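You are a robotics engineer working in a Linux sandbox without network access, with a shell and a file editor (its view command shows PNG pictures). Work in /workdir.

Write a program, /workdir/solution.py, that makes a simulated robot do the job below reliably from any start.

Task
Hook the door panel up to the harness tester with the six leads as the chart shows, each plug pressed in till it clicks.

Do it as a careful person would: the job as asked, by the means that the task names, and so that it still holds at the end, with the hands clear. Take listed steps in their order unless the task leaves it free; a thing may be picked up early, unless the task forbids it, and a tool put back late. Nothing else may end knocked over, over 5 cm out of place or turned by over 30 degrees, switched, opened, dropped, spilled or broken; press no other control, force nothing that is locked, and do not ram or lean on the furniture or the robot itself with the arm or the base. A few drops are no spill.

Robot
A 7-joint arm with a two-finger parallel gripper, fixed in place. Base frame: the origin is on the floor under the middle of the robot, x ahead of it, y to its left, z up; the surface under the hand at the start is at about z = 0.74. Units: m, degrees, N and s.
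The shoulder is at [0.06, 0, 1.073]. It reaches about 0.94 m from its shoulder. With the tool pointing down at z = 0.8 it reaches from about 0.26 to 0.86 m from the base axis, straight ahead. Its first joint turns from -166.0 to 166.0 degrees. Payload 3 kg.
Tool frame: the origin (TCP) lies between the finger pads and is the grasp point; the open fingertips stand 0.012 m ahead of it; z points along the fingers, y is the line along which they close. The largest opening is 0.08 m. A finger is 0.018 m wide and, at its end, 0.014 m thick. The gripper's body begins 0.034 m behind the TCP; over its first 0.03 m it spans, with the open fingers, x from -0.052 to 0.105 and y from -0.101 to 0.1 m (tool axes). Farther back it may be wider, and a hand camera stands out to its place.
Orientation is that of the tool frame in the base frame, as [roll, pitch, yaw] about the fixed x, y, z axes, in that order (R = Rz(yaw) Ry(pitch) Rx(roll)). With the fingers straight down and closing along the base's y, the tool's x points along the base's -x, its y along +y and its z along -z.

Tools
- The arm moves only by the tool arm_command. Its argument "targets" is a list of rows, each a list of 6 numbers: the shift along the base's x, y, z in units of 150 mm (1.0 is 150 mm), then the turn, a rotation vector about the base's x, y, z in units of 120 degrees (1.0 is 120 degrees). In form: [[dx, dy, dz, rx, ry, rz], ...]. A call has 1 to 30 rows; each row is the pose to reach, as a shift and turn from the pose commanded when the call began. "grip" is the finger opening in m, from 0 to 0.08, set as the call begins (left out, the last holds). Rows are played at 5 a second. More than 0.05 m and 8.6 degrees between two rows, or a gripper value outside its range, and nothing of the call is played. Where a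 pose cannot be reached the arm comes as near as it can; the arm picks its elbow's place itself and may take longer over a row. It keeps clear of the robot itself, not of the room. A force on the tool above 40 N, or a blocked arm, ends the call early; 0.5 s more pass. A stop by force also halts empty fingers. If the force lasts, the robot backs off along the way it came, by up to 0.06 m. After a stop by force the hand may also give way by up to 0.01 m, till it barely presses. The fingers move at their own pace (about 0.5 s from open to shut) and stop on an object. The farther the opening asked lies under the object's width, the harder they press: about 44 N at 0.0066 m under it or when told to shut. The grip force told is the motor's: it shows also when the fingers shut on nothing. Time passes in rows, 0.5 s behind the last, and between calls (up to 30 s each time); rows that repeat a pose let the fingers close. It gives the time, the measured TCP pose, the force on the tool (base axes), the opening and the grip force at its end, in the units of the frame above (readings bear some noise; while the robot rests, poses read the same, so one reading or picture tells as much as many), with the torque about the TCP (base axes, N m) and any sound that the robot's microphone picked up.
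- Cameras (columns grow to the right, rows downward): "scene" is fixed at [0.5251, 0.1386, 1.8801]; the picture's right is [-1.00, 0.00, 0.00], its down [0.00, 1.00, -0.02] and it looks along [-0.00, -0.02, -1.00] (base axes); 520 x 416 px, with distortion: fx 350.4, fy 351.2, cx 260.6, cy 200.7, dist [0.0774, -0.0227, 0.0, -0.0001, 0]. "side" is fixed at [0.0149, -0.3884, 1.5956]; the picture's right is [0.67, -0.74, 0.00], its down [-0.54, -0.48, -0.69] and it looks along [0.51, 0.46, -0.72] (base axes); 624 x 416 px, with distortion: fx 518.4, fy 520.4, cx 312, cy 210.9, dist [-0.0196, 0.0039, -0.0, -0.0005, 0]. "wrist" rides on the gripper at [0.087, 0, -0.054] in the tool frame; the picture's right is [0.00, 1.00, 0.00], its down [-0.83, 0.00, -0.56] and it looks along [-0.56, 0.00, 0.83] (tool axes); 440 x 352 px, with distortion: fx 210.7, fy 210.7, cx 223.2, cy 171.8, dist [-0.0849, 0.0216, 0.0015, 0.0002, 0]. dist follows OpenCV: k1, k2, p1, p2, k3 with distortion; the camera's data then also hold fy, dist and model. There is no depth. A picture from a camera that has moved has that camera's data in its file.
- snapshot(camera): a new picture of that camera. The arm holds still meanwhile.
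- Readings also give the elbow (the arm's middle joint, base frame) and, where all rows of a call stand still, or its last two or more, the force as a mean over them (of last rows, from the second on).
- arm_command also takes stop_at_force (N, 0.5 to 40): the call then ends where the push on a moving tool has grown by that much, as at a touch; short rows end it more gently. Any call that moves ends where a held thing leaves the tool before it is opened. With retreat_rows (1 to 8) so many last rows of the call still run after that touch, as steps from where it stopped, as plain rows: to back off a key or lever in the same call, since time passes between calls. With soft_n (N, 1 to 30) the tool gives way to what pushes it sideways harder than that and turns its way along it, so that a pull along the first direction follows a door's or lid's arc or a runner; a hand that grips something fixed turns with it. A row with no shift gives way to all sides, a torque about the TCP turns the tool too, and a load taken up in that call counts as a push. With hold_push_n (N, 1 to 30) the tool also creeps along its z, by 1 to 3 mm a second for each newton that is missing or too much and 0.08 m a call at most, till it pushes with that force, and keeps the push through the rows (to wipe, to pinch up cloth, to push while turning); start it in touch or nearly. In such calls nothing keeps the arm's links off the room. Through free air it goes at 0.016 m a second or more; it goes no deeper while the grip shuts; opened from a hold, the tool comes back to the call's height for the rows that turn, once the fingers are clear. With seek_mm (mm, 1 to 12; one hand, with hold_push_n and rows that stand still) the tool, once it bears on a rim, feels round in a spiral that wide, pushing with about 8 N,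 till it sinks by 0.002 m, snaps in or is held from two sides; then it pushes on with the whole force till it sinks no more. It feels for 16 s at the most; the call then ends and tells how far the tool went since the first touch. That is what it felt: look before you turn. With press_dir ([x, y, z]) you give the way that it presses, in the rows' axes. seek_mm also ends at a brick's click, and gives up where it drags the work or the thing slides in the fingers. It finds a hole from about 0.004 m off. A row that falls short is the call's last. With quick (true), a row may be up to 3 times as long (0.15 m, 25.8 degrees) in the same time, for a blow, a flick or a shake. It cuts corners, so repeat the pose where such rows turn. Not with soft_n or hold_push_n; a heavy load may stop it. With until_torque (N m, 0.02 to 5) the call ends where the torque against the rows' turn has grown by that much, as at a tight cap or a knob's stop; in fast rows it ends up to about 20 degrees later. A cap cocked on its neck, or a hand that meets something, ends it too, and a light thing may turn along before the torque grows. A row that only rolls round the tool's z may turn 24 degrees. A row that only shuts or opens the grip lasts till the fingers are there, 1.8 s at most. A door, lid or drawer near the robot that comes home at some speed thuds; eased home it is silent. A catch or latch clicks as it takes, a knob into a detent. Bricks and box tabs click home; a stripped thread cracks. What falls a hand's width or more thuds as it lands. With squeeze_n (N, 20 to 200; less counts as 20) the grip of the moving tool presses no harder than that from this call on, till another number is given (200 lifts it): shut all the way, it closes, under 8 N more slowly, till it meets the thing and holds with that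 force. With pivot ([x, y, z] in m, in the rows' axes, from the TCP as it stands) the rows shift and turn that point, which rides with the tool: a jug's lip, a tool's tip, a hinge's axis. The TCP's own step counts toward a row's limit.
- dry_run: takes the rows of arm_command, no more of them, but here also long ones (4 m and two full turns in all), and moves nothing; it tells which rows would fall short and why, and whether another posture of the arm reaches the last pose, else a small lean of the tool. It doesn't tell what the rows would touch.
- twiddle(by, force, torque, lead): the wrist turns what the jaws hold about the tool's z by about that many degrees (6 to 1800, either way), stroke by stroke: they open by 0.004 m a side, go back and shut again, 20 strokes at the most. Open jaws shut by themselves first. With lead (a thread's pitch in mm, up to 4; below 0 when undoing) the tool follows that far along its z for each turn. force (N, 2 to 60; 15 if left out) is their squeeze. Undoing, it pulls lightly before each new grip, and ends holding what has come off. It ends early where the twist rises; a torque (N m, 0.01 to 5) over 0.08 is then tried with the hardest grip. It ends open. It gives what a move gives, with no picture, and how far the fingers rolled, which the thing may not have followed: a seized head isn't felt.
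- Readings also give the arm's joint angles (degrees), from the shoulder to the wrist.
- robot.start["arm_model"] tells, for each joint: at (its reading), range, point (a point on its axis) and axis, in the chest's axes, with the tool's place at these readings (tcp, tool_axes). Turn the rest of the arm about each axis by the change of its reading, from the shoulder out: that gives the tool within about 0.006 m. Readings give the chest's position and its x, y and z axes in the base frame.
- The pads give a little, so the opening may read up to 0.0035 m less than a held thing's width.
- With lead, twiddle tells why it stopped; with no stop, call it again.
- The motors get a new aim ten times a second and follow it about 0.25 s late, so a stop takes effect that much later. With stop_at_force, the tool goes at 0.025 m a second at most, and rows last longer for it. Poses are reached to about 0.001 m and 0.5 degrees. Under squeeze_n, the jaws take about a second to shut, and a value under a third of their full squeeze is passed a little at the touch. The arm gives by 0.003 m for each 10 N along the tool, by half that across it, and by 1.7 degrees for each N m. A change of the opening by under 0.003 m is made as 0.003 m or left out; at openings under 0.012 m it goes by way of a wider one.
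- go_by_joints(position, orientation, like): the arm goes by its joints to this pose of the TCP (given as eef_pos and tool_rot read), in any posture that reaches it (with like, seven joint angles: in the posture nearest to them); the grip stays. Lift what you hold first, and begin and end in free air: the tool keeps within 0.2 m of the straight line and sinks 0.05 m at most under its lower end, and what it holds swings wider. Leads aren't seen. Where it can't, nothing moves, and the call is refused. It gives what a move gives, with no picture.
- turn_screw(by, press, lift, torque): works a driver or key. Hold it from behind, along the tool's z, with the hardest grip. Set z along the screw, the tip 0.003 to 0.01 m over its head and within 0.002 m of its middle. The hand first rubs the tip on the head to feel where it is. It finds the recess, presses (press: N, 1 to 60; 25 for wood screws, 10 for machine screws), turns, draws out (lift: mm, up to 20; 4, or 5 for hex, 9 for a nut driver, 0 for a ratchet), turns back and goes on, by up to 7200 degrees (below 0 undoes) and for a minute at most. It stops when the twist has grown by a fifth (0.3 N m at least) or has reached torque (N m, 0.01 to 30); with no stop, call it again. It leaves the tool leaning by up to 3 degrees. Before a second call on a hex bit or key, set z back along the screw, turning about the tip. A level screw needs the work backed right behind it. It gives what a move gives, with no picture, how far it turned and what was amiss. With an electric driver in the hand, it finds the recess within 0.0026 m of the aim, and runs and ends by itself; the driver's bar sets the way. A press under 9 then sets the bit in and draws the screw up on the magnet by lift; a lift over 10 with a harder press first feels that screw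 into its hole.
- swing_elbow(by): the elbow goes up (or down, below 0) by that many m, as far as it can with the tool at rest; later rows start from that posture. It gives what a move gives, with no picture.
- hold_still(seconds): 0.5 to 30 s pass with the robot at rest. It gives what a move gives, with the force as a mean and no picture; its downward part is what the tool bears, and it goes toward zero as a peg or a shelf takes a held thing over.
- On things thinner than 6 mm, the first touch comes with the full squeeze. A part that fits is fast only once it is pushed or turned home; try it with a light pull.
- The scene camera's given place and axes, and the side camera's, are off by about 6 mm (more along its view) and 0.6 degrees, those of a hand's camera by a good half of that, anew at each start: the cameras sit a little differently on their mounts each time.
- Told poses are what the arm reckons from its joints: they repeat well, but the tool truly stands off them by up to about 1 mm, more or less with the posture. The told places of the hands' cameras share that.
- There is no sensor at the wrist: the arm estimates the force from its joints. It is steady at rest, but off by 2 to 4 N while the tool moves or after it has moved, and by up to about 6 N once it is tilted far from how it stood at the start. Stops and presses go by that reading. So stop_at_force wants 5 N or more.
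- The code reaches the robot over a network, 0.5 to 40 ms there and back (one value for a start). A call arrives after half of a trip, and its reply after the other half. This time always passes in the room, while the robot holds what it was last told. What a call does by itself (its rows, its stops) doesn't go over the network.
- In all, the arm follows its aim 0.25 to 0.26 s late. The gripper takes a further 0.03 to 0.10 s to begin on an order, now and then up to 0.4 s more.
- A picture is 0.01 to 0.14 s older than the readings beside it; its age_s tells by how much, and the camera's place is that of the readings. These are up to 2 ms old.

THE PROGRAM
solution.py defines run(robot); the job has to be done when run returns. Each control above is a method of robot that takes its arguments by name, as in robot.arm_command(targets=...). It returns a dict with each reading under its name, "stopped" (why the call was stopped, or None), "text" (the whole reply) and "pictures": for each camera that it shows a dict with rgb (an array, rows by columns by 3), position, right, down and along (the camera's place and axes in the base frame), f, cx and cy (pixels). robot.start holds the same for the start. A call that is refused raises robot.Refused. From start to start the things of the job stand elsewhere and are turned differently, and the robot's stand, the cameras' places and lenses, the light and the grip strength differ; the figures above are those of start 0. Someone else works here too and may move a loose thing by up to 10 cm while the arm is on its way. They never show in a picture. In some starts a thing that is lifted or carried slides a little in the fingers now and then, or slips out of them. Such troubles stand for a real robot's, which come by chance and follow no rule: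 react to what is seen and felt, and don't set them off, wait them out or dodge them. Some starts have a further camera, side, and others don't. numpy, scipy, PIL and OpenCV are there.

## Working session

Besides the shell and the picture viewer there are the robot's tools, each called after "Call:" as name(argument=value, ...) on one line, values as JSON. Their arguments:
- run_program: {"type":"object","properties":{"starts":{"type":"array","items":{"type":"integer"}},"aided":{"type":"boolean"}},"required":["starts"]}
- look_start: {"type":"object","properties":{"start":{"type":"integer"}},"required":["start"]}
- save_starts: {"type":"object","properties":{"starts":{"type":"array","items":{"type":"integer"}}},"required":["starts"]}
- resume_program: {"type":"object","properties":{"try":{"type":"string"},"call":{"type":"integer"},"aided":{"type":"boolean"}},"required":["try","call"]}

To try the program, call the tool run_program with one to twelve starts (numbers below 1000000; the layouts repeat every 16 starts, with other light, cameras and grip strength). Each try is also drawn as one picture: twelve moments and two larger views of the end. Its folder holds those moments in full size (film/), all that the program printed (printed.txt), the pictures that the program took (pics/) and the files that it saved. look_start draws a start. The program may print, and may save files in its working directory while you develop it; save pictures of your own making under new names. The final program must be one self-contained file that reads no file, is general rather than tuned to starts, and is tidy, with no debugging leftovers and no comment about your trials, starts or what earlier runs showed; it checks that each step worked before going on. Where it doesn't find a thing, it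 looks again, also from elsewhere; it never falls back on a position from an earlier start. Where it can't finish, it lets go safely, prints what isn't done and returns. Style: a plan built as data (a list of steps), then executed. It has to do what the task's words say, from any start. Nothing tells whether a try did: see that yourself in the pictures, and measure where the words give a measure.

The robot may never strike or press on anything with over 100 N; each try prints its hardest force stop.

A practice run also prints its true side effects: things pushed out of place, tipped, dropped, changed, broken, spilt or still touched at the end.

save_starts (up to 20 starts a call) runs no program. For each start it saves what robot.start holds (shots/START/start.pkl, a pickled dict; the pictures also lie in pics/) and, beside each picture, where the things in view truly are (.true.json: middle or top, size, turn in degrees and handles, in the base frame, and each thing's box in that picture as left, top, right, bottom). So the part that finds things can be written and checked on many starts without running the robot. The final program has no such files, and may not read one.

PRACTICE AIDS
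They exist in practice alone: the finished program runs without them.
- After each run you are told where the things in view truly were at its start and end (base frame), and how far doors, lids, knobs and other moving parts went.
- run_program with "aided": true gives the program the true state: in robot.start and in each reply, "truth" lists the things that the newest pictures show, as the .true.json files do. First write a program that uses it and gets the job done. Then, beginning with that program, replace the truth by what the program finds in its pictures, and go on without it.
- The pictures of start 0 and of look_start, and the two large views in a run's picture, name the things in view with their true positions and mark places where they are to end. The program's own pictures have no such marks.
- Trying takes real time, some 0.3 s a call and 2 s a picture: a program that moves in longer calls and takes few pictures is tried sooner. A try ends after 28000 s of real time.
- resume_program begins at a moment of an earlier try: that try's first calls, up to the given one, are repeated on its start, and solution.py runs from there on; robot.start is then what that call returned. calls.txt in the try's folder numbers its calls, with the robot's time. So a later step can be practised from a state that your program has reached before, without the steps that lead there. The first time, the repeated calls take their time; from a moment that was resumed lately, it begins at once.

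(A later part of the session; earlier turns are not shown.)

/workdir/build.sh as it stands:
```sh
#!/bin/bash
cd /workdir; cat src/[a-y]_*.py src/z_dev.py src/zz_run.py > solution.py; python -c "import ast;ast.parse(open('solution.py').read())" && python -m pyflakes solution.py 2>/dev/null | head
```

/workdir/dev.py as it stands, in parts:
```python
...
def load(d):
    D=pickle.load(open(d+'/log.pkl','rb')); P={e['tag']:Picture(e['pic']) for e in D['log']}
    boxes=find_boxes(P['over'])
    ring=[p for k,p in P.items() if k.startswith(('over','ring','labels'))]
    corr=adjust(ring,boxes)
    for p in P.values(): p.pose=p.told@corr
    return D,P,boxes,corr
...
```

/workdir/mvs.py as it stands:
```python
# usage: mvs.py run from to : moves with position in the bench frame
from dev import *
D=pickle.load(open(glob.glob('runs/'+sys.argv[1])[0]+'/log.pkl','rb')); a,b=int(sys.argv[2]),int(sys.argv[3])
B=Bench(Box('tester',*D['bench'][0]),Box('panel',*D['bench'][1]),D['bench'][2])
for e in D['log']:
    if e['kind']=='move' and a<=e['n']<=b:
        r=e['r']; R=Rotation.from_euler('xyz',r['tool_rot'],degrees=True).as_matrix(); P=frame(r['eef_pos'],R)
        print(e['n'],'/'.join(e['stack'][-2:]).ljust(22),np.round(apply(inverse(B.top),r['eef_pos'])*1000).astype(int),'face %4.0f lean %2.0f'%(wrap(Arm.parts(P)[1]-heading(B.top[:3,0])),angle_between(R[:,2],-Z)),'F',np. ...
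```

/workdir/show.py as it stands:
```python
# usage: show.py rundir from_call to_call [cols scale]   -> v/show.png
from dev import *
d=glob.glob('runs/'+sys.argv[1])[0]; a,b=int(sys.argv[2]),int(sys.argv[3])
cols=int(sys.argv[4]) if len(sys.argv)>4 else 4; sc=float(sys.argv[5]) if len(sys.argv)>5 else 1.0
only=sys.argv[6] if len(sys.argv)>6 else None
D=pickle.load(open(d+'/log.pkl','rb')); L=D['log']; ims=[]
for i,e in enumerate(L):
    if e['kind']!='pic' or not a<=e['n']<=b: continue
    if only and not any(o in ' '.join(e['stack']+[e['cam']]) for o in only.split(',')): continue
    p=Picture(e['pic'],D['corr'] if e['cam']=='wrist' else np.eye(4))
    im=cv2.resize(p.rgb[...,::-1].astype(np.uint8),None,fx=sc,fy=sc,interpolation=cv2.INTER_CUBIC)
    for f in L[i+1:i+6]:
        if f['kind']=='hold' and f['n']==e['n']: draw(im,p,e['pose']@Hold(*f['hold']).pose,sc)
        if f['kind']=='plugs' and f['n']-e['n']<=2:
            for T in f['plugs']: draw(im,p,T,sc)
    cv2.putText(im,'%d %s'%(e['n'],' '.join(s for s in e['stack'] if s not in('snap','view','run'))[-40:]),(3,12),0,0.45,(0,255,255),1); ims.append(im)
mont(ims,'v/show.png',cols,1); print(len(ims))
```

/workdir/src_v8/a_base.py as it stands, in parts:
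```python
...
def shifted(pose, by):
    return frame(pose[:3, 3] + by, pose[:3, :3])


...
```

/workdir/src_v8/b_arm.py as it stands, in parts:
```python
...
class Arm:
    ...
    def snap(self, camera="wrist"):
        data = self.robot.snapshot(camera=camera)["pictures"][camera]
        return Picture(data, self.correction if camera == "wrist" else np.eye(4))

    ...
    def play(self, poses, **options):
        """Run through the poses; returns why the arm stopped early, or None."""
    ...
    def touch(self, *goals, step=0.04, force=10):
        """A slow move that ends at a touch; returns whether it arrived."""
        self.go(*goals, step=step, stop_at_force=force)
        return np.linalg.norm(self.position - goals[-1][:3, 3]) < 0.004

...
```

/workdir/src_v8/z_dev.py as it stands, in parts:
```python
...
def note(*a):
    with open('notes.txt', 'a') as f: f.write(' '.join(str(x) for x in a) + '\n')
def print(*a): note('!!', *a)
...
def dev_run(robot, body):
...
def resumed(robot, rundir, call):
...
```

```bash
cd /workdir && python show.py 060_start77 530 584 4 1 && ls -la v/show.png
```

```text
7
-rw-r--r-- 1 agent agent 1671115 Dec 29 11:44 v/show.png
```

View /workdir/v/show.png

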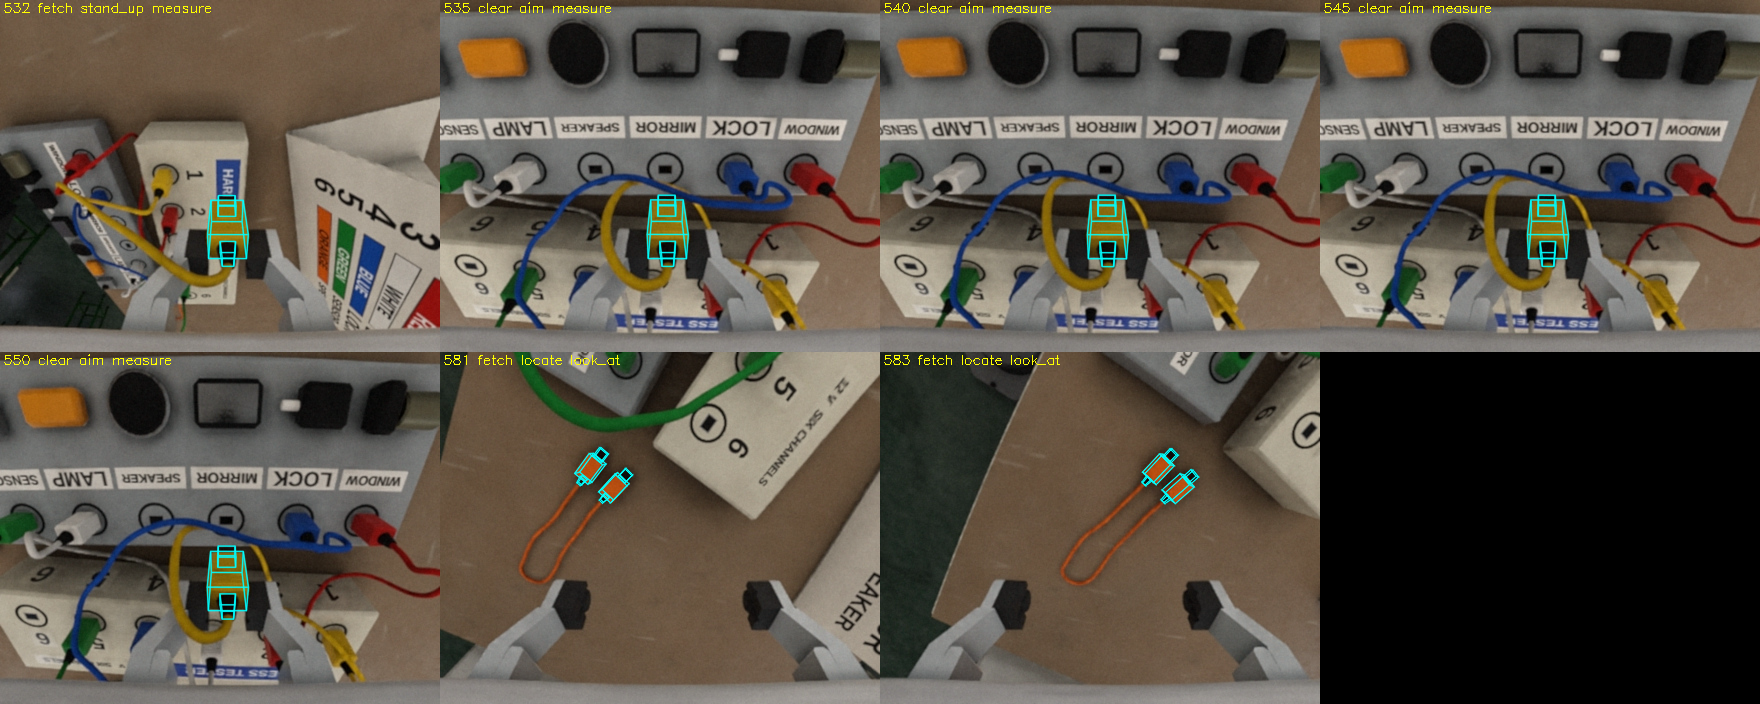

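```bash
cd /workdir && for f in runs/05[0-5]_start*/notes.txt runs/060_start*/notes.txt; do if grep -qE 'laid anew|pinched|missed the cable|no grasp|come out' $f; then echo "--- $f $(grep END $f)"; grep -E '^==|laid anew|pinched|^!!|no grasp| pop ' $f | awk '/^==/{h=$2" "$3" "$4" @"$6; next} {print "   " h " : " substr($0,1,110)}' | grep -E 'laid anew|pinched|missed the cable|no grasp|come out| pop|caught|fell short|no loose'; fi; done | head -150
```

```text
--- runs/050_start40/notes.txt END seated 12 t 1250 cpu 52
   blue tester 4 @160 :   pinched [-0.048, 0.0, 0.004] opening 0.0031 call 173
   blue tester 4 @231 :   pinched [0.038, 0.0, 0.004] opening 0.0027 call 244
--- runs/050_start42/notes.txt END seated 12 t 1355 cpu 54
   white tester 3 @102 :    call 120 draw_out F [0, -2, 0]  pop []
   blue panel 2 @225 :   no grasp [[0.135, 0.258, 0.007], [0.134, 0.296, 0.009]]
   blue panel 2 @225 :   pinched [-0.044, 0.0, 0.004] opening 0.0032 call 239
   red tester 2 @365 :    call 402 draw_out F [0, 0, 0]  pop []
   orange tester 6 @571 : !! orange lead into tester socket 6: the arm fell short
   orange tester 6 @622 :    call 644 draw_out F [0, 2, 0]  pop []
--- runs/050_start46/notes.txt END seated 12 t 1228 cpu 49
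   white tester 3 @93 :   pinched [-0.048, 0.0, 0.004] opening 0.0031 call 106
--- runs/050_start48/notes.txt END seated 11 t 2392 cpu 125
   green tester 5 @434 : !! green lead into tester socket 5: the fingers missed the cable
   green tester 5 @506 :   pinched [0.121, 0.0, 0.004] opening 0.0036 call 519
   green tester 5 @506 :    call 530 recover/put_down/carry F [0, 1, -1]  pop []
   green tester 5 @506 : !! while putting the lead down: the arm fell short
   yellow panel 3 @620 :    call 653 draw_out F [0, 1, -1]  pop []
   orange panel 4 @713 :    call 754 draw_out F [0, 0, -1]  pop []
   orange panel 4 @713 : !! the green plug has come out of panel socket 6
   green tester 5 @882 :   no grasp [[0.176, 0.061, 0.009]]
   green tester 5 @882 :   pinched [0.079, 0.0, 0.004] opening 0.0033 call 905
   green tester 5 @882 :    call 916 recover/put_down/carry F [0, 0, 0]  pop []
   green tester 5 @882 : !! while putting the lead down: the arm fell short
   green tester 5 @924 : !! the green plug has come out of panel socket 6
   green panel 6 @972 : !! green lead into panel socket 6: no loose green plug was found
   green panel 6 @1023 : !! green lead into panel socket 6: no loose green plug was found
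   green panel 6 @1061 : !! green lead into panel socket 6: no loose green plug was found
   green panel 6 @1098 : !! green lead into panel socket 6: no loose green plug was found
   green panel 6 @1136 : !! green lead into panel socket 6: no loose green plug was found
   green panel 6 @1177 : !! green lead into panel socket 6: no loose green plug was found
   green panel 6 @1214 : !! green lead into panel socket 6: no loose green plug was found
   green panel 6 @1253 : !! green lead into panel socket 6: no loose green plug was found
--- runs/050_start50/notes.txt END seated 11 t 2738 cpu 102
   blue tester 4 @298 :    call 346 draw_out F [0, -1, -3]  pop []
   red panel 1 @372 :    call 416 draw_out F [-3, -1, -4]  pop []
   red panel 1 @372 :    call 432 draw_out F [0, -2, -2]  pop []
   red panel 1 @372 :    call 448 draw_out F [-2, -2, -3]  pop []
   red tester 2 @519 :    call 557 draw_out F [-2, -1, -3]  pop []
   red tester 2 @519 :    call 573 draw_out F [-2, -2, -2]  pop []
   red tester 2 @519 :    call 589 draw_out F [-2, -2, -3]  pop []
   green panel 6 @632 :    call 673 draw_out F [-1, -2, -3]  pop []
   green panel 6 @632 :    call 694 draw_out F [0, -2, -3]  pop []
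   green panel 6 @632 :    call 710 draw_out F [-3, -1, -4]  pop []
   green tester 5 @813 :   no grasp [[0.165, 0.041, 0.007]]
   green tester 5 @813 :   pinched [-0.045, 0.0, 0.004] opening 0.0035 call 839
   green tester 5 @813 :    call 843 climb_out/shed/touch F [-3, -2, -2]  pop []
   green tester 5 @875 : !! green lead into tester socket 5: the fingers missed the cable
   green tester 5 @937 : !! green lead into tester socket 5: the fingers missed the cable
   yellow tester 1 @1071 :    call 1111 draw_out F [-1, -1, -3]  pop []
   orange panel 4 @1240 :    call 1291 draw_out F [-2, -1, -4]  pop []
   orange panel 4 @1240 :    call 1307 draw_out F [-3, -1, -2]  pop []
   orange panel 4 @1240 : !! the green plug has come out of panel socket 6
   green panel 6 @1327 :   no grasp [[0.085, 0.193, 0.007]]
   green panel 6 @1327 :   pinched [0.084, 0.0, 0.004] opening 0.0029 call 1370
--- runs/051_start41/notes.txt END seated 2 t 882 cpu 17
   white tester 3 @148 : !! white lead into tester socket 3: no loose white plug was found
   white tester 3 @185 :    call 201 case/lay_anew/draw_out F [-1, -1, -1]  pop []
   white tester 3 @185 :   laid anew@214
--- runs/052_start41/notes.txt END seated 2 t 352 cpu 9
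   white tester 3 @88 :   no grasp [[-0.015, 0.042, 0.007]]
   white tester 3 @88 :   pinched [-0.048, 0.0, 0.004] opening 0.003 call 117
--- runs/054_start52/notes.txt END seated 12 t 1127 cpu 49
   white tester 3 @90 :   pinched [-0.038, 0.0, 0.004] opening 0.0032 call 103
--- runs/054_start53/notes.txt END seated 11 t 1982 cpu 91
   blue tester 4 @120 :    call 162 settle/draw_out F [0, 0, -1]  pop []
   yellow panel 3 @443 :    call 475 settle/draw_out F [-2, 1, -2]  pop []
   yellow panel 3 @443 :    call 499 settle/draw_out F [0, 1, -2]  pop []
   yellow panel 3 @596 :    call 610 lay_anew/draw_out F [-1, 1, -2]  pop []
   yellow panel 3 @596 :   laid anew@624
   orange panel 4 @691 : !! the red plug has come out of panel socket 1
   red panel 1 @737 :   no grasp [[-0.018, 0.049, 0.015]]
   red panel 1 @737 :   pinched [0.108, 0.0, 0.004] opening 0.0024 call 768
   red panel 1 @737 : !! while putting the lead down: the hand is caught in the leads
   red panel 1 @785 :   no grasp [[-0.028, 0.04, 0.019]]
   red panel 1 @785 : !! while putting the lead down: the arm stopped: fell short
   red panel 1 @810 : !! the red plug has come out of tester socket 2
   red tester 2 @851 :   no grasp [[-0.124, 0.024, 0.047]]
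   red tester 2 @851 :    call 884 fetch/pinch F [0, 0, -1]  pop []
   red tester 2 @851 :   pinched [0.068, 0.0, 0.004] opening 0.0031 call 884
   red tester 2 @894 : !! the red plug has come out of panel socket 1
--- runs/054_start58/notes.txt END seated 12 t 1396 cpu 58
   blue panel 2 @101 :   no grasp [[0.135, 0.257, 0.009], [0.134, 0.296, 0.009]]
   blue panel 2 @101 :   pinched [-0.078, 0.0, 0.004] opening 0.0029 call 114
   orange tester 6 @469 :    call 514 settle/draw_out F [0, 0, -2]  pop []
   orange panel 4 @524 : !! the blue plug has come out of panel socket 2
   blue panel 2 @561 :    call 592 settle/draw_out F [0, 0, -1]  pop []
--- runs/054_start62/notes.txt END seated 12 t 1110 cpu 51
   white tester 3 @88 :   pinched [-0.039, 0.0, 0.004] opening 0.0028 call 101
--- runs/055_start68/notes.txt END seated 12 t 1087 cpu 52
   white tester 3 @92 :   pinched [-0.04, 0.0, 0.004] opening 0.0032 call 105
   yellow panel 3 @411 :    call 448 settle/draw_out F [0, 0, 0]  pop []
--- runs/055_start69/notes.txt END seated 12 t 1443 cpu 59
   white tester 3 @52 :    call 93 settle/draw_out F [1, 1, 0]  pop []
   blue tester 4 @166 :    call 221 settle/draw_out F [1, 1, -1]  pop []
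   green tester 5 @404 : !! green lead into tester socket 5: the fingers missed the cable
   green tester 5 @450 :    call 484 settle/draw_out F [2, 0, -1]  pop []
   yellow tester 1 @494 :    call 542 settle/draw_out F [2, -1, -1]  pop []
--- runs/055_start71/notes.txt END seated 12 t 1835 cpu 84
   green tester 5 @242 : !! green lead into tester socket 5: the hand is caught in the leads
   green tester 5 @242 : !! get the hand clear: the hand is caught in the leads
   green tester 5 @317 :    call 318 park/travel F [0, -1, 0]  pop []
   green tester 5 @317 :    call 333 settle/draw_out F [0, -4, -1]  pop []
   orange panel 4 @556 : !! the green plug has come out of panel socket 6
   green panel 6 @593 : !! green lead into panel socket 6: no loose green plug was found
   green panel 6 @645 :    call 659 lay_anew/draw_out F [-1, -2, -2]  pop []
   green panel 6 @645 :   laid anew@688
   green panel 6 @645 : !! green lead into panel socket 6: no loose green plug was found
   green panel 6 @736 :    call 750 lay_anew/draw_out F [-1, -1, -1]  pop []
   green panel 6 @736 :   laid anew@779
   green panel 6 @736 :   no grasp [[0.224, 0.041, 0.009]]
   green panel 6 @736 :   pinched [0.121, 0.0, 0.004] opening 0.0024 call 797
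--- runs/055_start74/notes.txt END seated 12 t 1119 cpu 56
   blue panel 2 @85 :   no grasp [[0.135, 0.297, 0.007], [0.136, 0.257, 0.009]]
   blue panel 2 @85 :   pinched [-0.086, 0.0, 0.004] opening 0.0031 call 100
   blue panel 2 @123 :   pinched [-0.035, 0.0, 0.004] opening 0.0031 call 136
   red tester 2 @249 :    call 286 settle/draw_out F [0, 0, -2]  pop []
--- runs/060_start76/notes.txt END seated 12 t 1270 cpu 52
   white tester 3 @83 : !! white lead into tester socket 3: no loose white plug was found
   white tester 3 @123 :    call 136 lay_anew/draw_out F [-1, 0, -2]  pop []
   white tester 3 @123 :   laid anew@164
   green tester 5 @400 :    call 437 settle/draw_out F [-1, -1, -1]  pop []
--- runs/060_start77/notes.txt END seated 11 t 1921 cpu 83
   blue tester 4 @188 : !! blue lead into tester socket 4: the fingers missed the cable
   blue tester 4 @243 :    call 259 lay_anew/draw_out F [-1, 1, -2]  pop []
   blue tester 4 @243 :   laid anew@273
   orange panel 4 @619 : !! the yellow plug has come out of panel socket 3
   yellow panel 3 @670 :   no grasp [[-0.086, 0.046, 0.014]]
   yellow panel 3 @670 : !! yellow lead into panel socket 3: the arm fell short
   yellow panel 3 @670 : !! while putting the lead down: the hand is caught in the leads
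   yellow panel 3 @711 :   no grasp [[-0.089, 0.042, 0.02]]
   yellow panel 3 @711 : !! yellow lead into panel socket 3: the fingers missed the cable
   yellow panel 3 @730 :    call 744 fetch/pinch F [-2, 1, -3]  pop []
   yellow panel 3 @730 :   pinched [-0.09, 0.0, 0.004] opening 0.0034 call 744
   yellow panel 3 @754 : !! the yellow plug has come out of tester socket 1
   yellow tester 1 @826 :   no grasp [[-0.106, 0.035, 0.025]]
   yellow tester 1 @826 : !! yellow lead into tester socket 1: the arm fell short
   yellow tester 1 @826 : !! while putting the lead down: the hand is caught in the leads
   yellow tester 1 @849 :   no grasp [[-0.112, 0.036, 0.025]]
   yellow tester 1 @849 :   pinched [0.073, 0.0, 0.004] opening 0.0032 call 866
   yellow tester 1 @876 : !! the yellow plug has come out of panel socket 3
--- runs/060_start79/notes.txt END seated 12 t 1684 cpu 61
   red tester 2 @188 :    call 225 settle/draw_out F [-1, 0, 0]  pop []
   green panel 6 @235 : !! green lead into panel socket 6: the arm fell short
   green panel 6 @235 :    call 278 recover/ease F [-1, -2, 0]  pop []
   orange panel 4 @515 : !! the green plug has come out of tester socket 5
--- runs/060_start83/notes.txt END seated 12 t 1064 cpu 42
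   orange tester 6 @393 :   no grasp [[0.201, 0.008, 0.02], [0.2, 0.008, 0.02]]
   orange tester 6 @393 : !! orange lead into tester socket 6: the fingers missed the cable
```

```bash
cd /workdir && cat src/f_bench.py
```

```text
# ---------------------------------------------------------------- room for the hand

def skin(low, high, step):
    """Points on the surface of a block."""
    axes = [np.linspace(a, b, int(abs(b - a) / step) + 2) for a, b in zip(low, high)]
    points = np.array(list(itertools.product(*axes)))
    return points[(np.isclose(points, low) | np.isclose(points, high)).any(1)]


HAND_BODY = np.vstack([skin((-0.023, -0.101, -0.046), (0.023, 0.101, -0.034), 0.012),     # palm
                       skin((-0.033, -0.103, -0.100), (0.033, 0.103, -0.046), 0.018),
                       skin((-0.054, -0.025, -0.100), (-0.033, 0.025, -0.044), 0.012),    # its back
                       skin((0.060, -0.030, -0.100), (0.106, 0.030, -0.056), 0.012),      # camera
                       skin((-0.05, -0.05, -0.28), (0.05, 0.05, -0.10), 0.03)])           # wrist
FINGER = np.vstack([skin((-0.009, 0, -0.009), (0.009, 0.014, 0.012), 0.007),
                    skin((-0.0105, 0.002, -0.034), (0.0105, 0.025, -0.016), 0.012)])
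CABLE = 0.345                       # from plug to plug
TAIL_REACH = 0.245                  # how far from its socket a lead's other plug can lie
TABLE = (-0.55, -0.2), (0.55, 0.4)  # the part of the table that is worked on, about the panel's sockets


def finger_points(opening):
    return np.vstack([FINGER + Y * opening / 2, (FINGER + Y * opening / 2) * (1, -1, 1)])


class Bench:
    """What stands on the table, and which sockets hold a plug."""

    def __init__(self, tester, panel, chart):
        self.tester, self.panel, self.chart = tester, panel, chart
        self.seated = {}                                        # (box, socket) -> colour
        yaw = panel.place[3] + wrap(tester.place[3] - panel.place[3]) / 2
        self.top = frame((*panel.place[:2], TABLE_Z), turn(Z, yaw))
        self.spots = plane_points(self.top, *(np.arange(low, high, 0.004) for low, high in zip(*TABLE)))
        self.litter = {}                                        # colour -> the spots its lead covers

    @property
    def boxes(self):
        return self.tester, self.panel

    @property
    def middle(self):
        return (self.tester.place[:3] + self.panel.place[:3]) / 2

    @staticmethod
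    def bounds(box):
        near, far = DEPTH[box.name]
        return np.array((-BOX_END, near, -HEIGHT[box.name])), np.array((BOX_END, far, 0))

    def sockets_of(self, colour):
        return [(box, index) for (box, index), other in self.seated.items() if other == colour]

    def anchor(self, colour):
        """Where the lead leaves its plugged end, if it has one."""
        return next((box.sockets[index] + Z * 0.035 for box, index in self.sockets_of(colour)), None)

    def outward(self, point):
        """The direction from the boxes to the end of the table that this point is nearer to."""
        return self.top[:3, 0] * np.copysign(1, apply(inverse(self.top), point)[0])

    def floor(self, point):
        """The height of what lies under a point."""
        for box in self.boxes:
            (low, high), local = self.bounds(box), apply(inverse(box.pose), point)
            if np.all((low < local)[:2] & (local < high)[:2]):
                return box.place[2]
        return TABLE_Z

    def solids(self):
        """Everything rigid, and whatever may stand beyond the table's ends, as (frame, low corner, high corner)."""
        width, height = CHART_SIZE
        foot = frame(self.chart[:3, 3], turn(Z, heading(self.chart[:3, 0])))
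        solids = [(box.pose, *self.bounds(box)) for box in self.boxes]
        solids += [(self.panel.pose, (-0.17, -0.103, 0), (0.16, -0.058, 0.021)),
                   (self.chart, (-width / 2 - 0.005, 0, -0.03), (width / 2 + 0.005, height + 0.005, 0.008)),
                   (foot, (-width / 2 - 0.005, 0, 0), (width / 2 + 0.005, 0.18, 0.006)),
                   (self.top, (TABLE[1][0], -1, -1), (1, 1, 1)), (self.top, (-1, -1, -1), (TABLE[0][0], 1, 1))]
        return solids + [(box.pose, (SOCKET_X[i] - x, -y, 0), (SOCKET_X[i] + x, y, top)) for box, i in self.seated
                         for x, y, top in ((WIDE / 2, THICK / 2, LONG), (SLEEVE[1], SLEEVE[1], LONG / 2 - SLEEVE[2]))]

    def clearance(self, points):
        """How far the points stay from the things on the table."""
        gaps = []
        for pose, low, high in self.solids():
            local = apply(inverse(pose), points)
            gaps.append(np.maximum(low - local, local - high).max(-1).min())
        return min(gaps)

    def room(self, pose, opening):
        """How far the hand stays from those things and, but for its fingers, from a lying plug."""
        body, fingers = apply(pose, HAND_BODY), apply(pose, finger_points(opening))
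        return min(self.clearance(np.vstack([body, fingers])), body[:, 2].min() - TABLE_Z - 0.012)

    def is_free(self, pose, margin):
        """Whether the open hand is clear of all things and does not reach down between the plugged leads."""
        x, y, z = apply(inverse(self.top) @ pose, finger_points(0.08)).T
        among_cables = self.seated and np.any((np.abs(x) < BOX_END + 0.02) & (np.abs(y - 0.05) < 0.15) & (z < 0.2))
        return not among_cables and self.room(pose, 0.08) > margin

    def note_litter(self, views):
        """Update where the leads lie on the table."""
        spots = self.spots + Z * 0.005
        seen = np.min([view.picture.sample(view.open, spots) for view in views], 0) > 0.9
        for colour in views[0].colour:
            covered = np.min([view.picture.sample(cv2.dilate(view.own(colour), np.ones((3, 3))), spots)
                              for view in views], 0)
            self.litter[colour] = np.where(seen, covered, self.litter.get(colour, 0))

    def clear_place(self, places, ignored):
        """The best of some (cost, place on the table) by how near other leads lie, as (cost, place).
        A plug that is laid down may be drawn back toward the boxes by its cable."""
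        litter = sum(spots for colour, spots in self.litter.items() if colour not in ignored) + 0 * self.spots[..., 0]

        def crowd(place):
            offsets = (self.spots - place + self.outward(place) * 0.025) @ self.top[:3, :2]
            return np.sum(litter * np.exp(-np.sum((offsets / (0.05, 0.033)) ** 2, -1)))

        return min(((cost + 0.02 * crowd(place)
                     + 20 * max(np.linalg.norm(place[:2]) - 0.74, 0.42 - np.linalg.norm(place[:2]), 0)
                     + 20 * max(0.08 - self.clearance(place[None] + Z * 0.003), 0), place)
                    for cost, place in places), key=lambda option: option[0])

    def tail_place(self, box, index, ignored, shunned=None):
        """Where the loose end of a lead that is in this socket can rest, as (cost, place)."""
        socket, places = np.r_[box.sockets[index][:2], TABLE_Z], []
        for angle, short in itertools.product(range(-36, 37, 4), (0, 0.025, 0.05)):
            place = socket + turn(Z, angle) @ self.outward(socket) * (TAIL_REACH - short)
            y = apply(inverse(self.top), place)[1]
            if y > -0.09 and (shunned is None or np.linalg.norm(place - shunned) > 0.04):
                places.append((abs(angle) / 90 + max(y - 0.08, 0) * 10 + short * 5, place))
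        return self.clear_place(places, ignored)

    def lead_place(self, near, ignored, shunned):
        """Where the held plug of a free lead can be laid, as (cost, place)."""
        places = [apply(self.top, (x, y, 0)) for x in (-0.34, -0.28, 0.28, 0.34) for y in np.arange(-0.04, 0.17, 0.03)]
        return self.clear_place([(2 * np.linalg.norm(place - near), place) for place in places
                                 if np.linalg.norm(place - shunned) > 0.04], ignored)

    def mask(self, view):
        """Tell a view where fixed things, or things off the table, may show in a lead's colour."""
        rows, columns = view.open.shape
        pixels = np.stack(np.meshgrid(np.arange(1.5, columns, 4), np.arange(1.5, rows, 4)), -1)
        local = apply(inverse(self.top), view.picture.on_level(pixels, TABLE_Z))[:, :2]
        on_table = np.all((local > TABLE[0]) & (local < TABLE[1]), 1).reshape(pixels.shape[:2])
        for telling in view.telling.values():
            telling *= cv2.resize(on_table.astype(np.float32), (columns, rows))
        width, height = CHART_SIZE
        view.blank(apply(self.chart, block((-width / 2 - 0.005, -0.003, -0.02), (width / 2 + 0.005, height + 0.01, 0))),
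                   view.telling.values())
        view.blank(apply(self.tester.pose, block((-0.17, 0.048, 0), (0.02, 0.086, 0))), [view.telling["blue"]])
        view.blank(apply(self.panel.pose, block((0.06, -0.10, 0), (0.105, -0.06, 0.018))),
                   [view.telling["orange"], view.telling["yellow"]])
        for box in self.boxes:
            low, high = self.bounds(box)
            view.blank(apply(box.pose, block(low - 0.002, high + 0.002)), [view.telling["white"]])
```

```bash
cd /workdir && cat > src/zz_run.py <<'EOF'
def probe(robot):
    job = resumed(robot, '060_start77', 565); arm = job.arm
    p = arm.pose
    arm.snap()
    arm.play([arm.pose] * 3, grip=0.055)
    note('opened', arm.state['contact_force'])
    arm.snap()
    note('rise', arm.touch(shifted(p, Z * 0.05), force=8), arm.position - p[:3, 3], arm.state['contact_force'])
    arm.snap()
    note('rise', arm.touch(shifted(p, Z * 0.17), force=8), arm.position - p[:3, 3], arm.state['contact_force'])
    arm.snap()
def run(robot): dev_run(robot, probe)
EOF
./build.sh
```

```text
(no output)
```

Call:
resume_program(try="060_start77", call=565)

```text
start 77: the program ran to its end; ended at 1206 s after 8 calls; force stops 1, the hardest at 40 N; side effects: none; picture: runs/061_start77/film.png
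truly, at the start (base frame, m): red lead middle [0.028, 0.609, 0.743]; red plug middle [0.12, 0.546, 0.747], turned -80.0 degrees; red plug middle [0.136, 0.582, 0.747], turned 15.0 degrees; green lead middle [0.169, 0.741, 0.743]; green plug middle [0.172, 0.629, 0.747], turned 87.0 degrees; green plug middle [0.211, 0.637, 0.747], turned 82.0 degrees; white lead middle [0.15, 0.754, 0.745]; white plug middle [0.257, 0.713, 0.748], turned -10.0 degrees; white plug middle [0.262, 0.76, 0.748], turned -11.0 degrees; yellow lead middle [0.558, 0.084, 0.743]; yellow plug middle [0.47, 0.155, 0.747], turned -29.0 degrees; yellow plug middle [0.5, 0.181, 0.747], turned -87.0 degrees; orange lead middle [0.607, 0.19, 0.743]; orange plug middle [0.527, 0.269, 0.747], turned -35.0 degrees; orange plug middle [0.56, 0.292, 0.747], turned -93.0 degrees; blue lead middle [0.747, 0.253, 0.743]
truly, at the end (base frame, m): red lead middle [0.297, 0.56, 0.812]; red plug middle [0.252, 0.529, 0.783], turned 45.0 degrees; red plug middle [0.371, 0.555, 0.809], turned -141.0 degrees; green lead middle [0.49, 0.363, 0.873]; green plug middle [0.453, 0.333, 0.783], turned -134.0 degrees; green plug middle [0.483, 0.43, 0.809], turned 42.0 degrees; white lead middle [0.424, 0.428, 0.796]; white plug middle [0.413, 0.373, 0.783], turned 48.0 degrees; white plug middle [0.409, 0.513, 0.809], turned -138.0 degrees; yellow lead middle [0.336, 0.499, 0.808]; yellow plug middle [0.333, 0.45, 0.786], turned -134.0 degrees; yellow plug middle [0.334, 0.597, 0.809], turned -137.0 degrees; orange lead middle [0.606, 0.191, 0.743]; orange plug middle [0.529, 0.272, 0.747], turned 107.0 degrees; orange plug middle [0.556, 0.291, 0.747], turned -160.0 degrees; blue lead middle [0.366, 0.444,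 0.822]
```

```bash
cd /workdir && cat runs/061_start77/notes.txt | cut -c1-200 && python show.py 061_start77 560 600 3 1.4
```

```text
   call 567 probe F [-3, 6, -6]   []
opened [-3.0, 6.3, -6.1]
   call 569 probe/touch F [-1, -1, -3] stopped in row 1: the force on the tool changed by as much as was aske  []
rise False [-0.0024  0.0021  0.0046] [-0.9, -0.7, -3.4]
rise True [ 0.0003 -0.0004  0.1699] [-0.7, -1.0, -3.4]
END seated 9 t 1206 cpu 0
4
```

View /workdir/v/show.png

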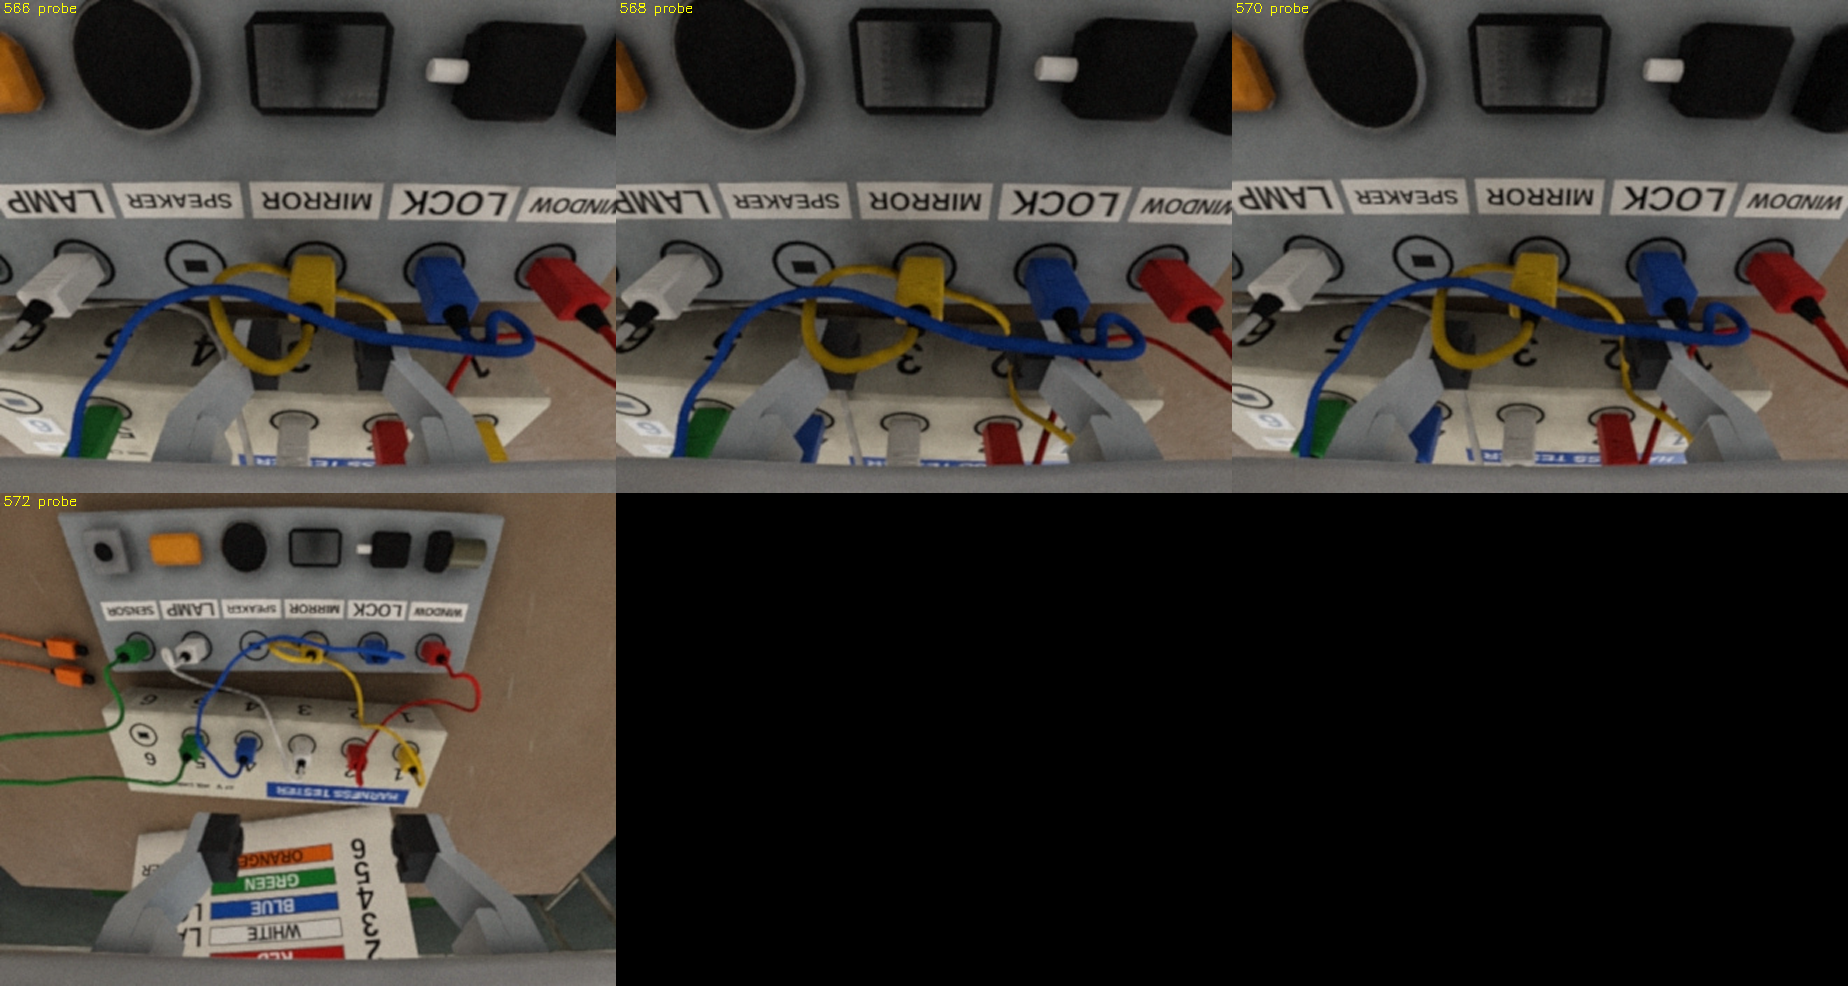

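```bash
cd /workdir && cat > t_snag.py <<'EOF'
import pickle,glob,sys,numpy as np
for d in sorted(sum([glob.glob('runs/%s_start*'%r) for r in sys.argv[1:]],[])):
    D=pickle.load(open(d+'/log.pkl','rb')); out=[]; tag=None
    for e in D['log']:
        if e['kind']=='state': tag=e['tag']
        if e['kind']=='move' and e['r']['stopped'] and any(s in ('let_go','is_out','rises') for s in e['stack']):
            out.append('%d:%s%s%d z%.0f F%d%s'%(e['n'],tag[0][:1],tag[1][0].upper(),tag[2]+1,(e['r']['eef_pos'][2]-0.74)*1000,e['r']['contact_force'][2],' op%.0f'%(e['r']['opening']*1000)))
    print(d[5:],len(out),' | '.join(out[:7]))
EOF
python t_snag.py 054 055 060
```

```text
054_start52 1 369:gT5 z127 F0 op27
054_start53 5 770:rP1 z163 F-5 op2 | 772:rP1 z153 F-5 op2 | 774:rP1 z154 F-4 op2 | 776:rP1 z154 F-4 op2 | 778:rP1 z154 F-6 op2
054_start54 0 
054_start55 0 
054_start56 0 
054_start57 0 
054_start58 0 
054_start59 0 
054_start60 0 
054_start61 2 197:bT4 z135 F-3 op27 | 198:bT4 z138 F0 op27
054_start62 0 
054_start63 0 
055_start64 0 
055_start65 0 
055_start66 2 298:gP6 z101 F-1 op27 | 349:gT5 z123 F-4 op26
055_start67 0 
055_start68 0 
055_start69 0 
055_start70 0 
055_start71 10 298:gT5 z159 F-3 op26 | 300:gT5 z145 F-2 op26 | 302:gT5 z176 F-3 op26 | 304:gT5 z140 F-2 op26 | 306:gT5 z198 F-11 op27 | 308:gT5 z197 F-7 op27 | 310:gT5 z157 F-2 op26
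055_start72 0 
055_start73 0 
055_start74 0 
055_start75 0 
060_start76 0 
060_start77 18 565:yP3 z83 F-5 op27 | 566:yP3 z85 F-8 op26 | 567:yP3 z87 F-8 op26 | 568:yP3 z89 F-8 op26 | 569:yP3 z91 F-10 op26 | 570:yP3 z92 F-11 op26 | 571:yP3 z92 F-12 op26
060_start78 0 
060_start79 1 100:wT3 z126 F0 op27
060_start80 0 
060_start81 0 
060_start82 0 
060_start83 0 
060_start84 0 
060_start85 0 
060_start86 0 
060_start87 0 
```

```bash
cd /workdir && python mvs.py 060_start79 262 290 | cut -c1-170; grep -n -A14 '^== green panel 6 call 235' runs/060_start79/notes.txt | cut -c1-170; awk '/green plug has come out/{f=1} f' runs/060_start79/notes.txt | grep -v 'the force on the tool changed' | cut -c1-150 | head -70
```

```text
262 seat/release           [140  17  60] face  -87 lean 13 F [ 0 -1 -1] op 29.3 t 548  
263 seat/thumb             [140   5  87] face  -88 lean  0 F [0 0 0] op 29.3 t 550  
264 seat/thumb             [140   5  87] face  -88 lean  0 F [-1  0  0] op 10.1 t 551  
265 feel_rise/touch        [140   6  77] face  -88 lean  0 F [-2  0  2] op 10.3 t 554 stopped in row 15: the force on the tool 
266 seat/thumb             [141   5  75] face  -88 lean  0 F [-7 -6 28] op 10.3 t 556  snap
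267 thumb/ease             [141   5  75] face  -88 lean  0 F [-1 -1  4] op 10.3 t 557  
268 seat/thumb             [140   5  78] face  -88 lean  0 F [-1  0  2] op 10.1 t 558  
269 feel_rise/touch        [140   5  76] face  -88 lean  0 F [ 0 -1  2] op 10.1 t 560 stopped in row 4: the force on the tool  
270 seat/thumb             [140   5  79] face  -88 lean  0 F [-1 -1  0] op 10.1 t 560  
271 thumb/release          [140   5  79] face  -88 lean  0 F [-1 -1  0] op 27.1 t 561  
272 draw_out/touch         [140   9  60] face  -88 lean 10 F [-1  0  0] op 27.1 t 563  
273 settle/draw_out        [140   9  60] face  -88 lean 10 F [-1  0  0] op 17.3 t 564  
274 settle/draw_out        [136   7 110] face  -88 lean 10 F [ -8   3 -23] op 17.3 t 567  
275 seat/enter             [136   7 110] face  -88 lean 10 F [ -8   3 -22] op 17.3 t 568  
277 seat/enter             [146  -6  89] face  -88 lean 10 F [  2  -3 -18] op 17.3 t 570  
278 recover/ease           [144  -5  90] face  -88 lean 10 F [-1 -2  0] op 17.3 t 571  pop
279 rises/touch            [144  -5 184] face  -88 lean  0 F [ 0 -2  0] op 17.3 t 575  
280 put_down/lay_tail      [201   3 565] face  155 lean 13 F [-2 -1 -1] op 17.3 t 582  
281 put_down/lay_tail      [274  16 565] face   -0 lean 30 F [ 0 -1 -1] op 17.3 t 587  
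282 put_down/lay_tail      [283 140  58] face   -0 lean 30 F [-1  0 -1] op 17.3 t 593  
283 put_down/touch         [283 139  30] face   -0 lean 30 F [-1 -2  1] op 17.3 t 595 stopped in row 1: the force on the tool  
284 let_go/release         [283 139  30] face   -0 lean 30 F [-1 -1  0] op 29.3 t 596  
285 let_go/touch           [301 140  60] face   -0 lean 30 F [ 0 -2  0] op 29.3 t 598  
286 rises/touch            [300 140 260] face   -0 lean  0 F [ 0 -2  1] op 29.3 t 606  
287 park/travel            [  3  35 410] face   85 lean  0 F [-1 -1  0] op 29.3 t 611  
288 park/untwist           [  4  35 410] face   85 lean  0 F [-1 -1  0] op 29.3 t 614  
289 look_at/travel         [ 81  69 270] face   86 lean 15 F [ 0 -1 -1] op 79.9 t 616  
62:== green panel 6 call 235 t 490 q [62, 10, -3, 117, 1, 53, 12]
63-  grasp@239 plug [-0.229, -0.064, 0.007] r 0.49 head 2 pitch 0 xup 1.00 | ang 60 w1 lean 30 open 27 of 2 err []
64-  hold@246 [0.2, 0.3, 10.3] 56 w1 ov169 guess [1.0, 10.0] 60 match 0.37 KEPT 
65-  hold@252 [-9.3, 0.4, 13.3] 8 w1 ov63 guess [-7.0, 15.0] 4 match 0.40 used 
66-  hold@258 [-8.9, 0.3, 12.6] 9 w1 ov72 guess [-9.0, 13.0] 8 match 0.36 used 
67-   call 261 seat/enter F [-2, -2, 2] stopped in row 5: it sank and bears again, or is held from two sides;   [1.2, 0.9, -7.4]
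68-   call 265 thumb/feel_rise/touch F [-2, 0, 2] stopped in row 15: the force on the tool changed by as much as was ask  []
69-  felt@265 2.1
70-   call 266 seat/thumb F [-7, -6, 28]  snap []
71-   call 269 thumb/feel_rise/touch F [0, -1, 2] stopped in row 4: the force on the tool changed by as much as was aske  []
72-  felt@269 0.9
73-   call 274 settle/draw_out F [-8, 3, -23]   []
74-  drawn out@274
75-   call 275 settle/seat/enter F [-8, 3, -22]   []
76-  hold@276 [-1.1, 0.1, 12.0] 12 w1 ov166 guess [-2.0, 9.0] 10 match 0.26 KEPT 
!! the green plug has come out of tester socket 5
  felt@749 0.2
   call 750 inspect/revisit/thumb F [-4, -10, 28]   []
   call 751 revisit/thumb/ease F [-1, -3, 10]   []
  felt@753 -0.0
  felt@766 0.2
   call 767 inspect/revisit/thumb F [-4, -10, 29]   []
  felt@770 0.0
  felt@783 3.4
   call 784 inspect/revisit/thumb F [0, -1, 1] stopped in row 4: the force on the tool passed its limit at 40 N (the   []
  felt@786 -0.3
   call 798 inspect/revisit/thumb F [-1, 0, 1] stopped in row 2: the held thing left the tool; the commanded pose is   []
  felt@799 11.4
   call 800 inspect/revisit/thumb F [-10, -3, 27]   []
  felt@803 0.5
== green tester 5 call 807 t 1631 q [14, -8, 29, 138, 5, 49, -8]
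   call 809 park/untwist F [0, -1, 0]   []
  felt@818 3.8
   call 819 revisit/thumb F [-1, -4, 3] stopped in row 8: the force on the tool passed its limit at 40 N (the   []
  felt@821 -0.0
!! All twelve plugs have clicked home.
END seated 12 t 1684 cpu 61
```

```bash
cd /workdir && python mvs.py 055_start71 657 692 | cut -c1-150; echo; python mvs.py 055_start71 748 758 | cut -c1-150; echo; python mvs.py 060_start77 257 264 | cut -c1-150; echo; python mvs.py 060_start76 134 141 | cut -c1-150; echo;  python mvs.py 054_start53 608 614 | cut -c1-150
```

```text
657 draw_out/touch         [108  72  87] face  -98 lean 10 F [-1 -1  0] op 27.2 t 1415  
658 lay_anew/draw_out      [108  73  87] face  -98 lean 10 F [ 0 -1  0] op 17.2 t 1416  
659 lay_anew/draw_out      [108  72 138] face  -97 lean 10 F [-1 -2 -2] op 17.2 t 1419  pop
660 lay_anew/touch         [107  72 395] face  -97 lean 10 F [-2 -1 -1] op 17.2 t 1430  
661 bring/lay_tail         [306 -16 565] face  -97 lean 10 F [0 0 0] op 17.2 t 1434  
662 bring/lay_tail         [152  80 198] face  -97 lean 10 F [ 0  0 -1] op 17.2 t 1440  
663 bring/lay_tail         [108  72 138] face  -97 lean 10 F [-1  0  0] op 17.2 t 1442  
664 seat/enter             [108  73 138] face  -97 lean 10 F [-1  0  0] op 17.2 t 1443  
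666 clear/sweep            [110  92 117] face  -98 lean  8 F [ 1 -1 -1] op 17.2 t 1445  
667 sweep/touch            [101  28  86] face  -97 lean  9 F [-1  0  0] op 17.2 t 1449  
668 sweep/touch            [101  28 127] face  -97 lean  9 F [-1  0  0] op 17.2 t 1451  
669 clear/sweep            [108  72 142] face  -98 lean  8 F [-1  0 -1] op 17.2 t 1452  
671 clear/sweep            [105  53 118] face  -97 lean  9 F [-1 -1 -1] op 17.2 t 1454  
672 sweep/touch            [112 106  98] face  -97 lean  9 F [ 0 -1 -2] op 17.2 t 1458  
673 sweep/touch            [112 107 127] face  -97 lean  9 F [-2  0  0] op 17.2 t 1460  
674 clear/sweep            [107  72 142] face  -98 lean  9 F [-2 -1  0] op 17.2 t 1461  
676 clear/sweep            [121  89 118] face  -97 lean  9 F [ 0 -1  0] op 17.2 t 1463  
677 sweep/touch            [72 34 85] face  -97 lean  9 F [ 1  1 -1] op 17.2 t 1467  
678 sweep/touch            [ 72  34 128] face  -97 lean  9 F [ 0 -2 -1] op 17.2 t 1469  
679 clear/sweep            [107  73 143] face  -97 lean  9 F [ 1 -1  0] op 17.2 t 1471  
681 seat/enter             [ 94  66 118] face  -97 lean  9 F [ 0 -3  1] op 17.2 t 1473  
682 enter/touch            [93 66 98] face  -97 lean  9 F [1 0 1] op 17.2 t 1474  
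683 enter/touch            [107  73 100] face  -98 lean  9 F [ 0 -1 -1] op 17.2 t 1475  
684 seat/enter             [107  74  87] face  -98 lean 10 F [ 0 -1  4] op 17.2 t 1479 stopped in row 5: it sank and bears agai snap
685 seat/release           [107  74  87] face  -98 lean 10 F [ 0 -1  2] op 29.2 t 1480  
687 let_go/touch           [108  79 120] face  -98 lean 10 F [-1  1  0] op 29.2 t 1482  
688 is_out/touch           [108  80 260] face  -97 lean  0 F [-1  0 -1] op 29.2 t 1488  
689 look_at/travel         [277  96 154] face   99 lean 15 F [-1  0 -2] op 80.0 t 1494  
691 look_at/travel         [414 117 155] face   99 lean 15 F [0 0 1] op 80.0 t 1496  

748 draw_out/touch         [107  72  86] face  -97 lean 10 F [ 0 -1  0] op 27.2 t 1579  
749 lay_anew/draw_out      [107  72  86] face  -97 lean 10 F [ 0 -2  0] op 17.2 t 1580  
750 lay_anew/draw_out      [108  72 138] face  -98 lean 10 F [-1 -1 -1] op 17.2 t 1582  pop
751 lay_anew/touch         [108  72 395] face  -98 lean 10 F [-2  1 -2] op 17.2 t 1593  
752 bring/lay_tail         [305 -17 565] face  -97 lean 10 F [-1  0 -1] op 17.2 t 1597  
753 bring/lay_tail         [154  80 198] face  -97 lean 10 F [-1 -1 -2] op 17.2 t 1603  
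754 bring/lay_tail         [108  72 138] face  -97 lean 10 F [ 0 -3  0] op 17.2 t 1605  
755 seat/enter             [108  72 138] face  -98 lean 10 F [ 0 -3  0] op 17.2 t 1606  
757 clear/sweep            [121  87 117] face  -98 lean 11 F [-2  1 -1] op 17.2 t 1608  
758 sweep/touch            [72 34 85] face  -97 lean 11 F [ 0 -2 -2] op 17.2 t 1613  

257 draw_out/touch         [-84  -6  60] face   92 lean 10 F [ 2  1 -1] op 27.3 t 543  
258 lay_anew/draw_out      [-84  -6  60] face   92 lean 10 F [ 1  1 -1] op 17.2 t 544  
259 lay_anew/draw_out      [-83  -7 112] face   92 lean 10 F [-1  1 -2] op 17.2 t 547  pop
260 lay_anew/touch         [-83  -7 394] face   92 lean 10 F [ 0  0 -2] op 17.2 t 558  
261 bring/lay_tail         [-300  -21  566] face   92 lean 10 F [ 1  0 -2] op 17.2 t 562  
262 bring/lay_tail         [-111   -3  163] face   92 lean 10 F [ 0  2 -1] op 17.2 t 569  
263 bring/lay_tail         [-84  -6 112] face   92 lean 10 F [ 0  0 -1] op 17.2 t 570  
264 seat/enter             [-84  -6 113] face   92 lean 10 F [ 0  0 -1] op 17.2 t 571  

134 draw_out/touch         [84 -5 60] face   89 lean 10 F [-3  0  1] op 27.0 t 254  
135 lay_anew/draw_out      [84 -5 60] face   89 lean 10 F [-2 -1  2] op 17.4 t 255  
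136 lay_anew/draw_out      [ 84  -5 112] face   89 lean 10 F [-1  0 -2] op 17.4 t 258  pop
137 lay_anew/touch         [ 83  -5 395] face   89 lean 10 F [-1  0 -2] op 17.4 t 270  
138 bring/lay_tail         [299 -51 395] face   89 lean 10 F [-2  0  0] op 17.4 t 273  
139 bring/lay_tail         [ 83  -5 111] face   89 lean 10 F [-1 -1  0] op 17.4 t 279  
140 seat/enter             [ 83  -5 111] face   90 lean 10 F [-1  0  0] op 17.3 t 280  

608 draw_out/touch         [-124  110   86] face  -94 lean 10 F [0 1 0] op 27.1 t 1275  
609 lay_anew/draw_out      [-124  110   87] face  -94 lean 10 F [0 0 0] op 17.2 t 1276  
610 lay_anew/draw_out      [-123  110  138] face  -94 lean 10 F [-1  1 -2] op 17.2 t 1279  pop
611 lay_anew/touch         [-124  109  394] face  -94 lean 10 F [ 0  1 -1] op 17.2 t 1290  
612 bring/lay_tail         [-278  -40  565] face  -93 lean 10 F [-1  1 -1] op 17.2 t 1293  
613 bring/lay_tail         [-139  110  162] face  -94 lean 10 F [-1  2 -1] op 17.2 t 1300  
614 bring/lay_tail         [-124  109  138] face  -93 lean 10 F [0 1 0] op 17.2 t 1301  
```

```bash
cd /workdir && python show.py 060_start77 668 700 4 1 && cp v/show.png v/a.png && python show.py 055_start71 590 700 5 0.8 && cp v/show.png v/b.png
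```

```text
10
37
```

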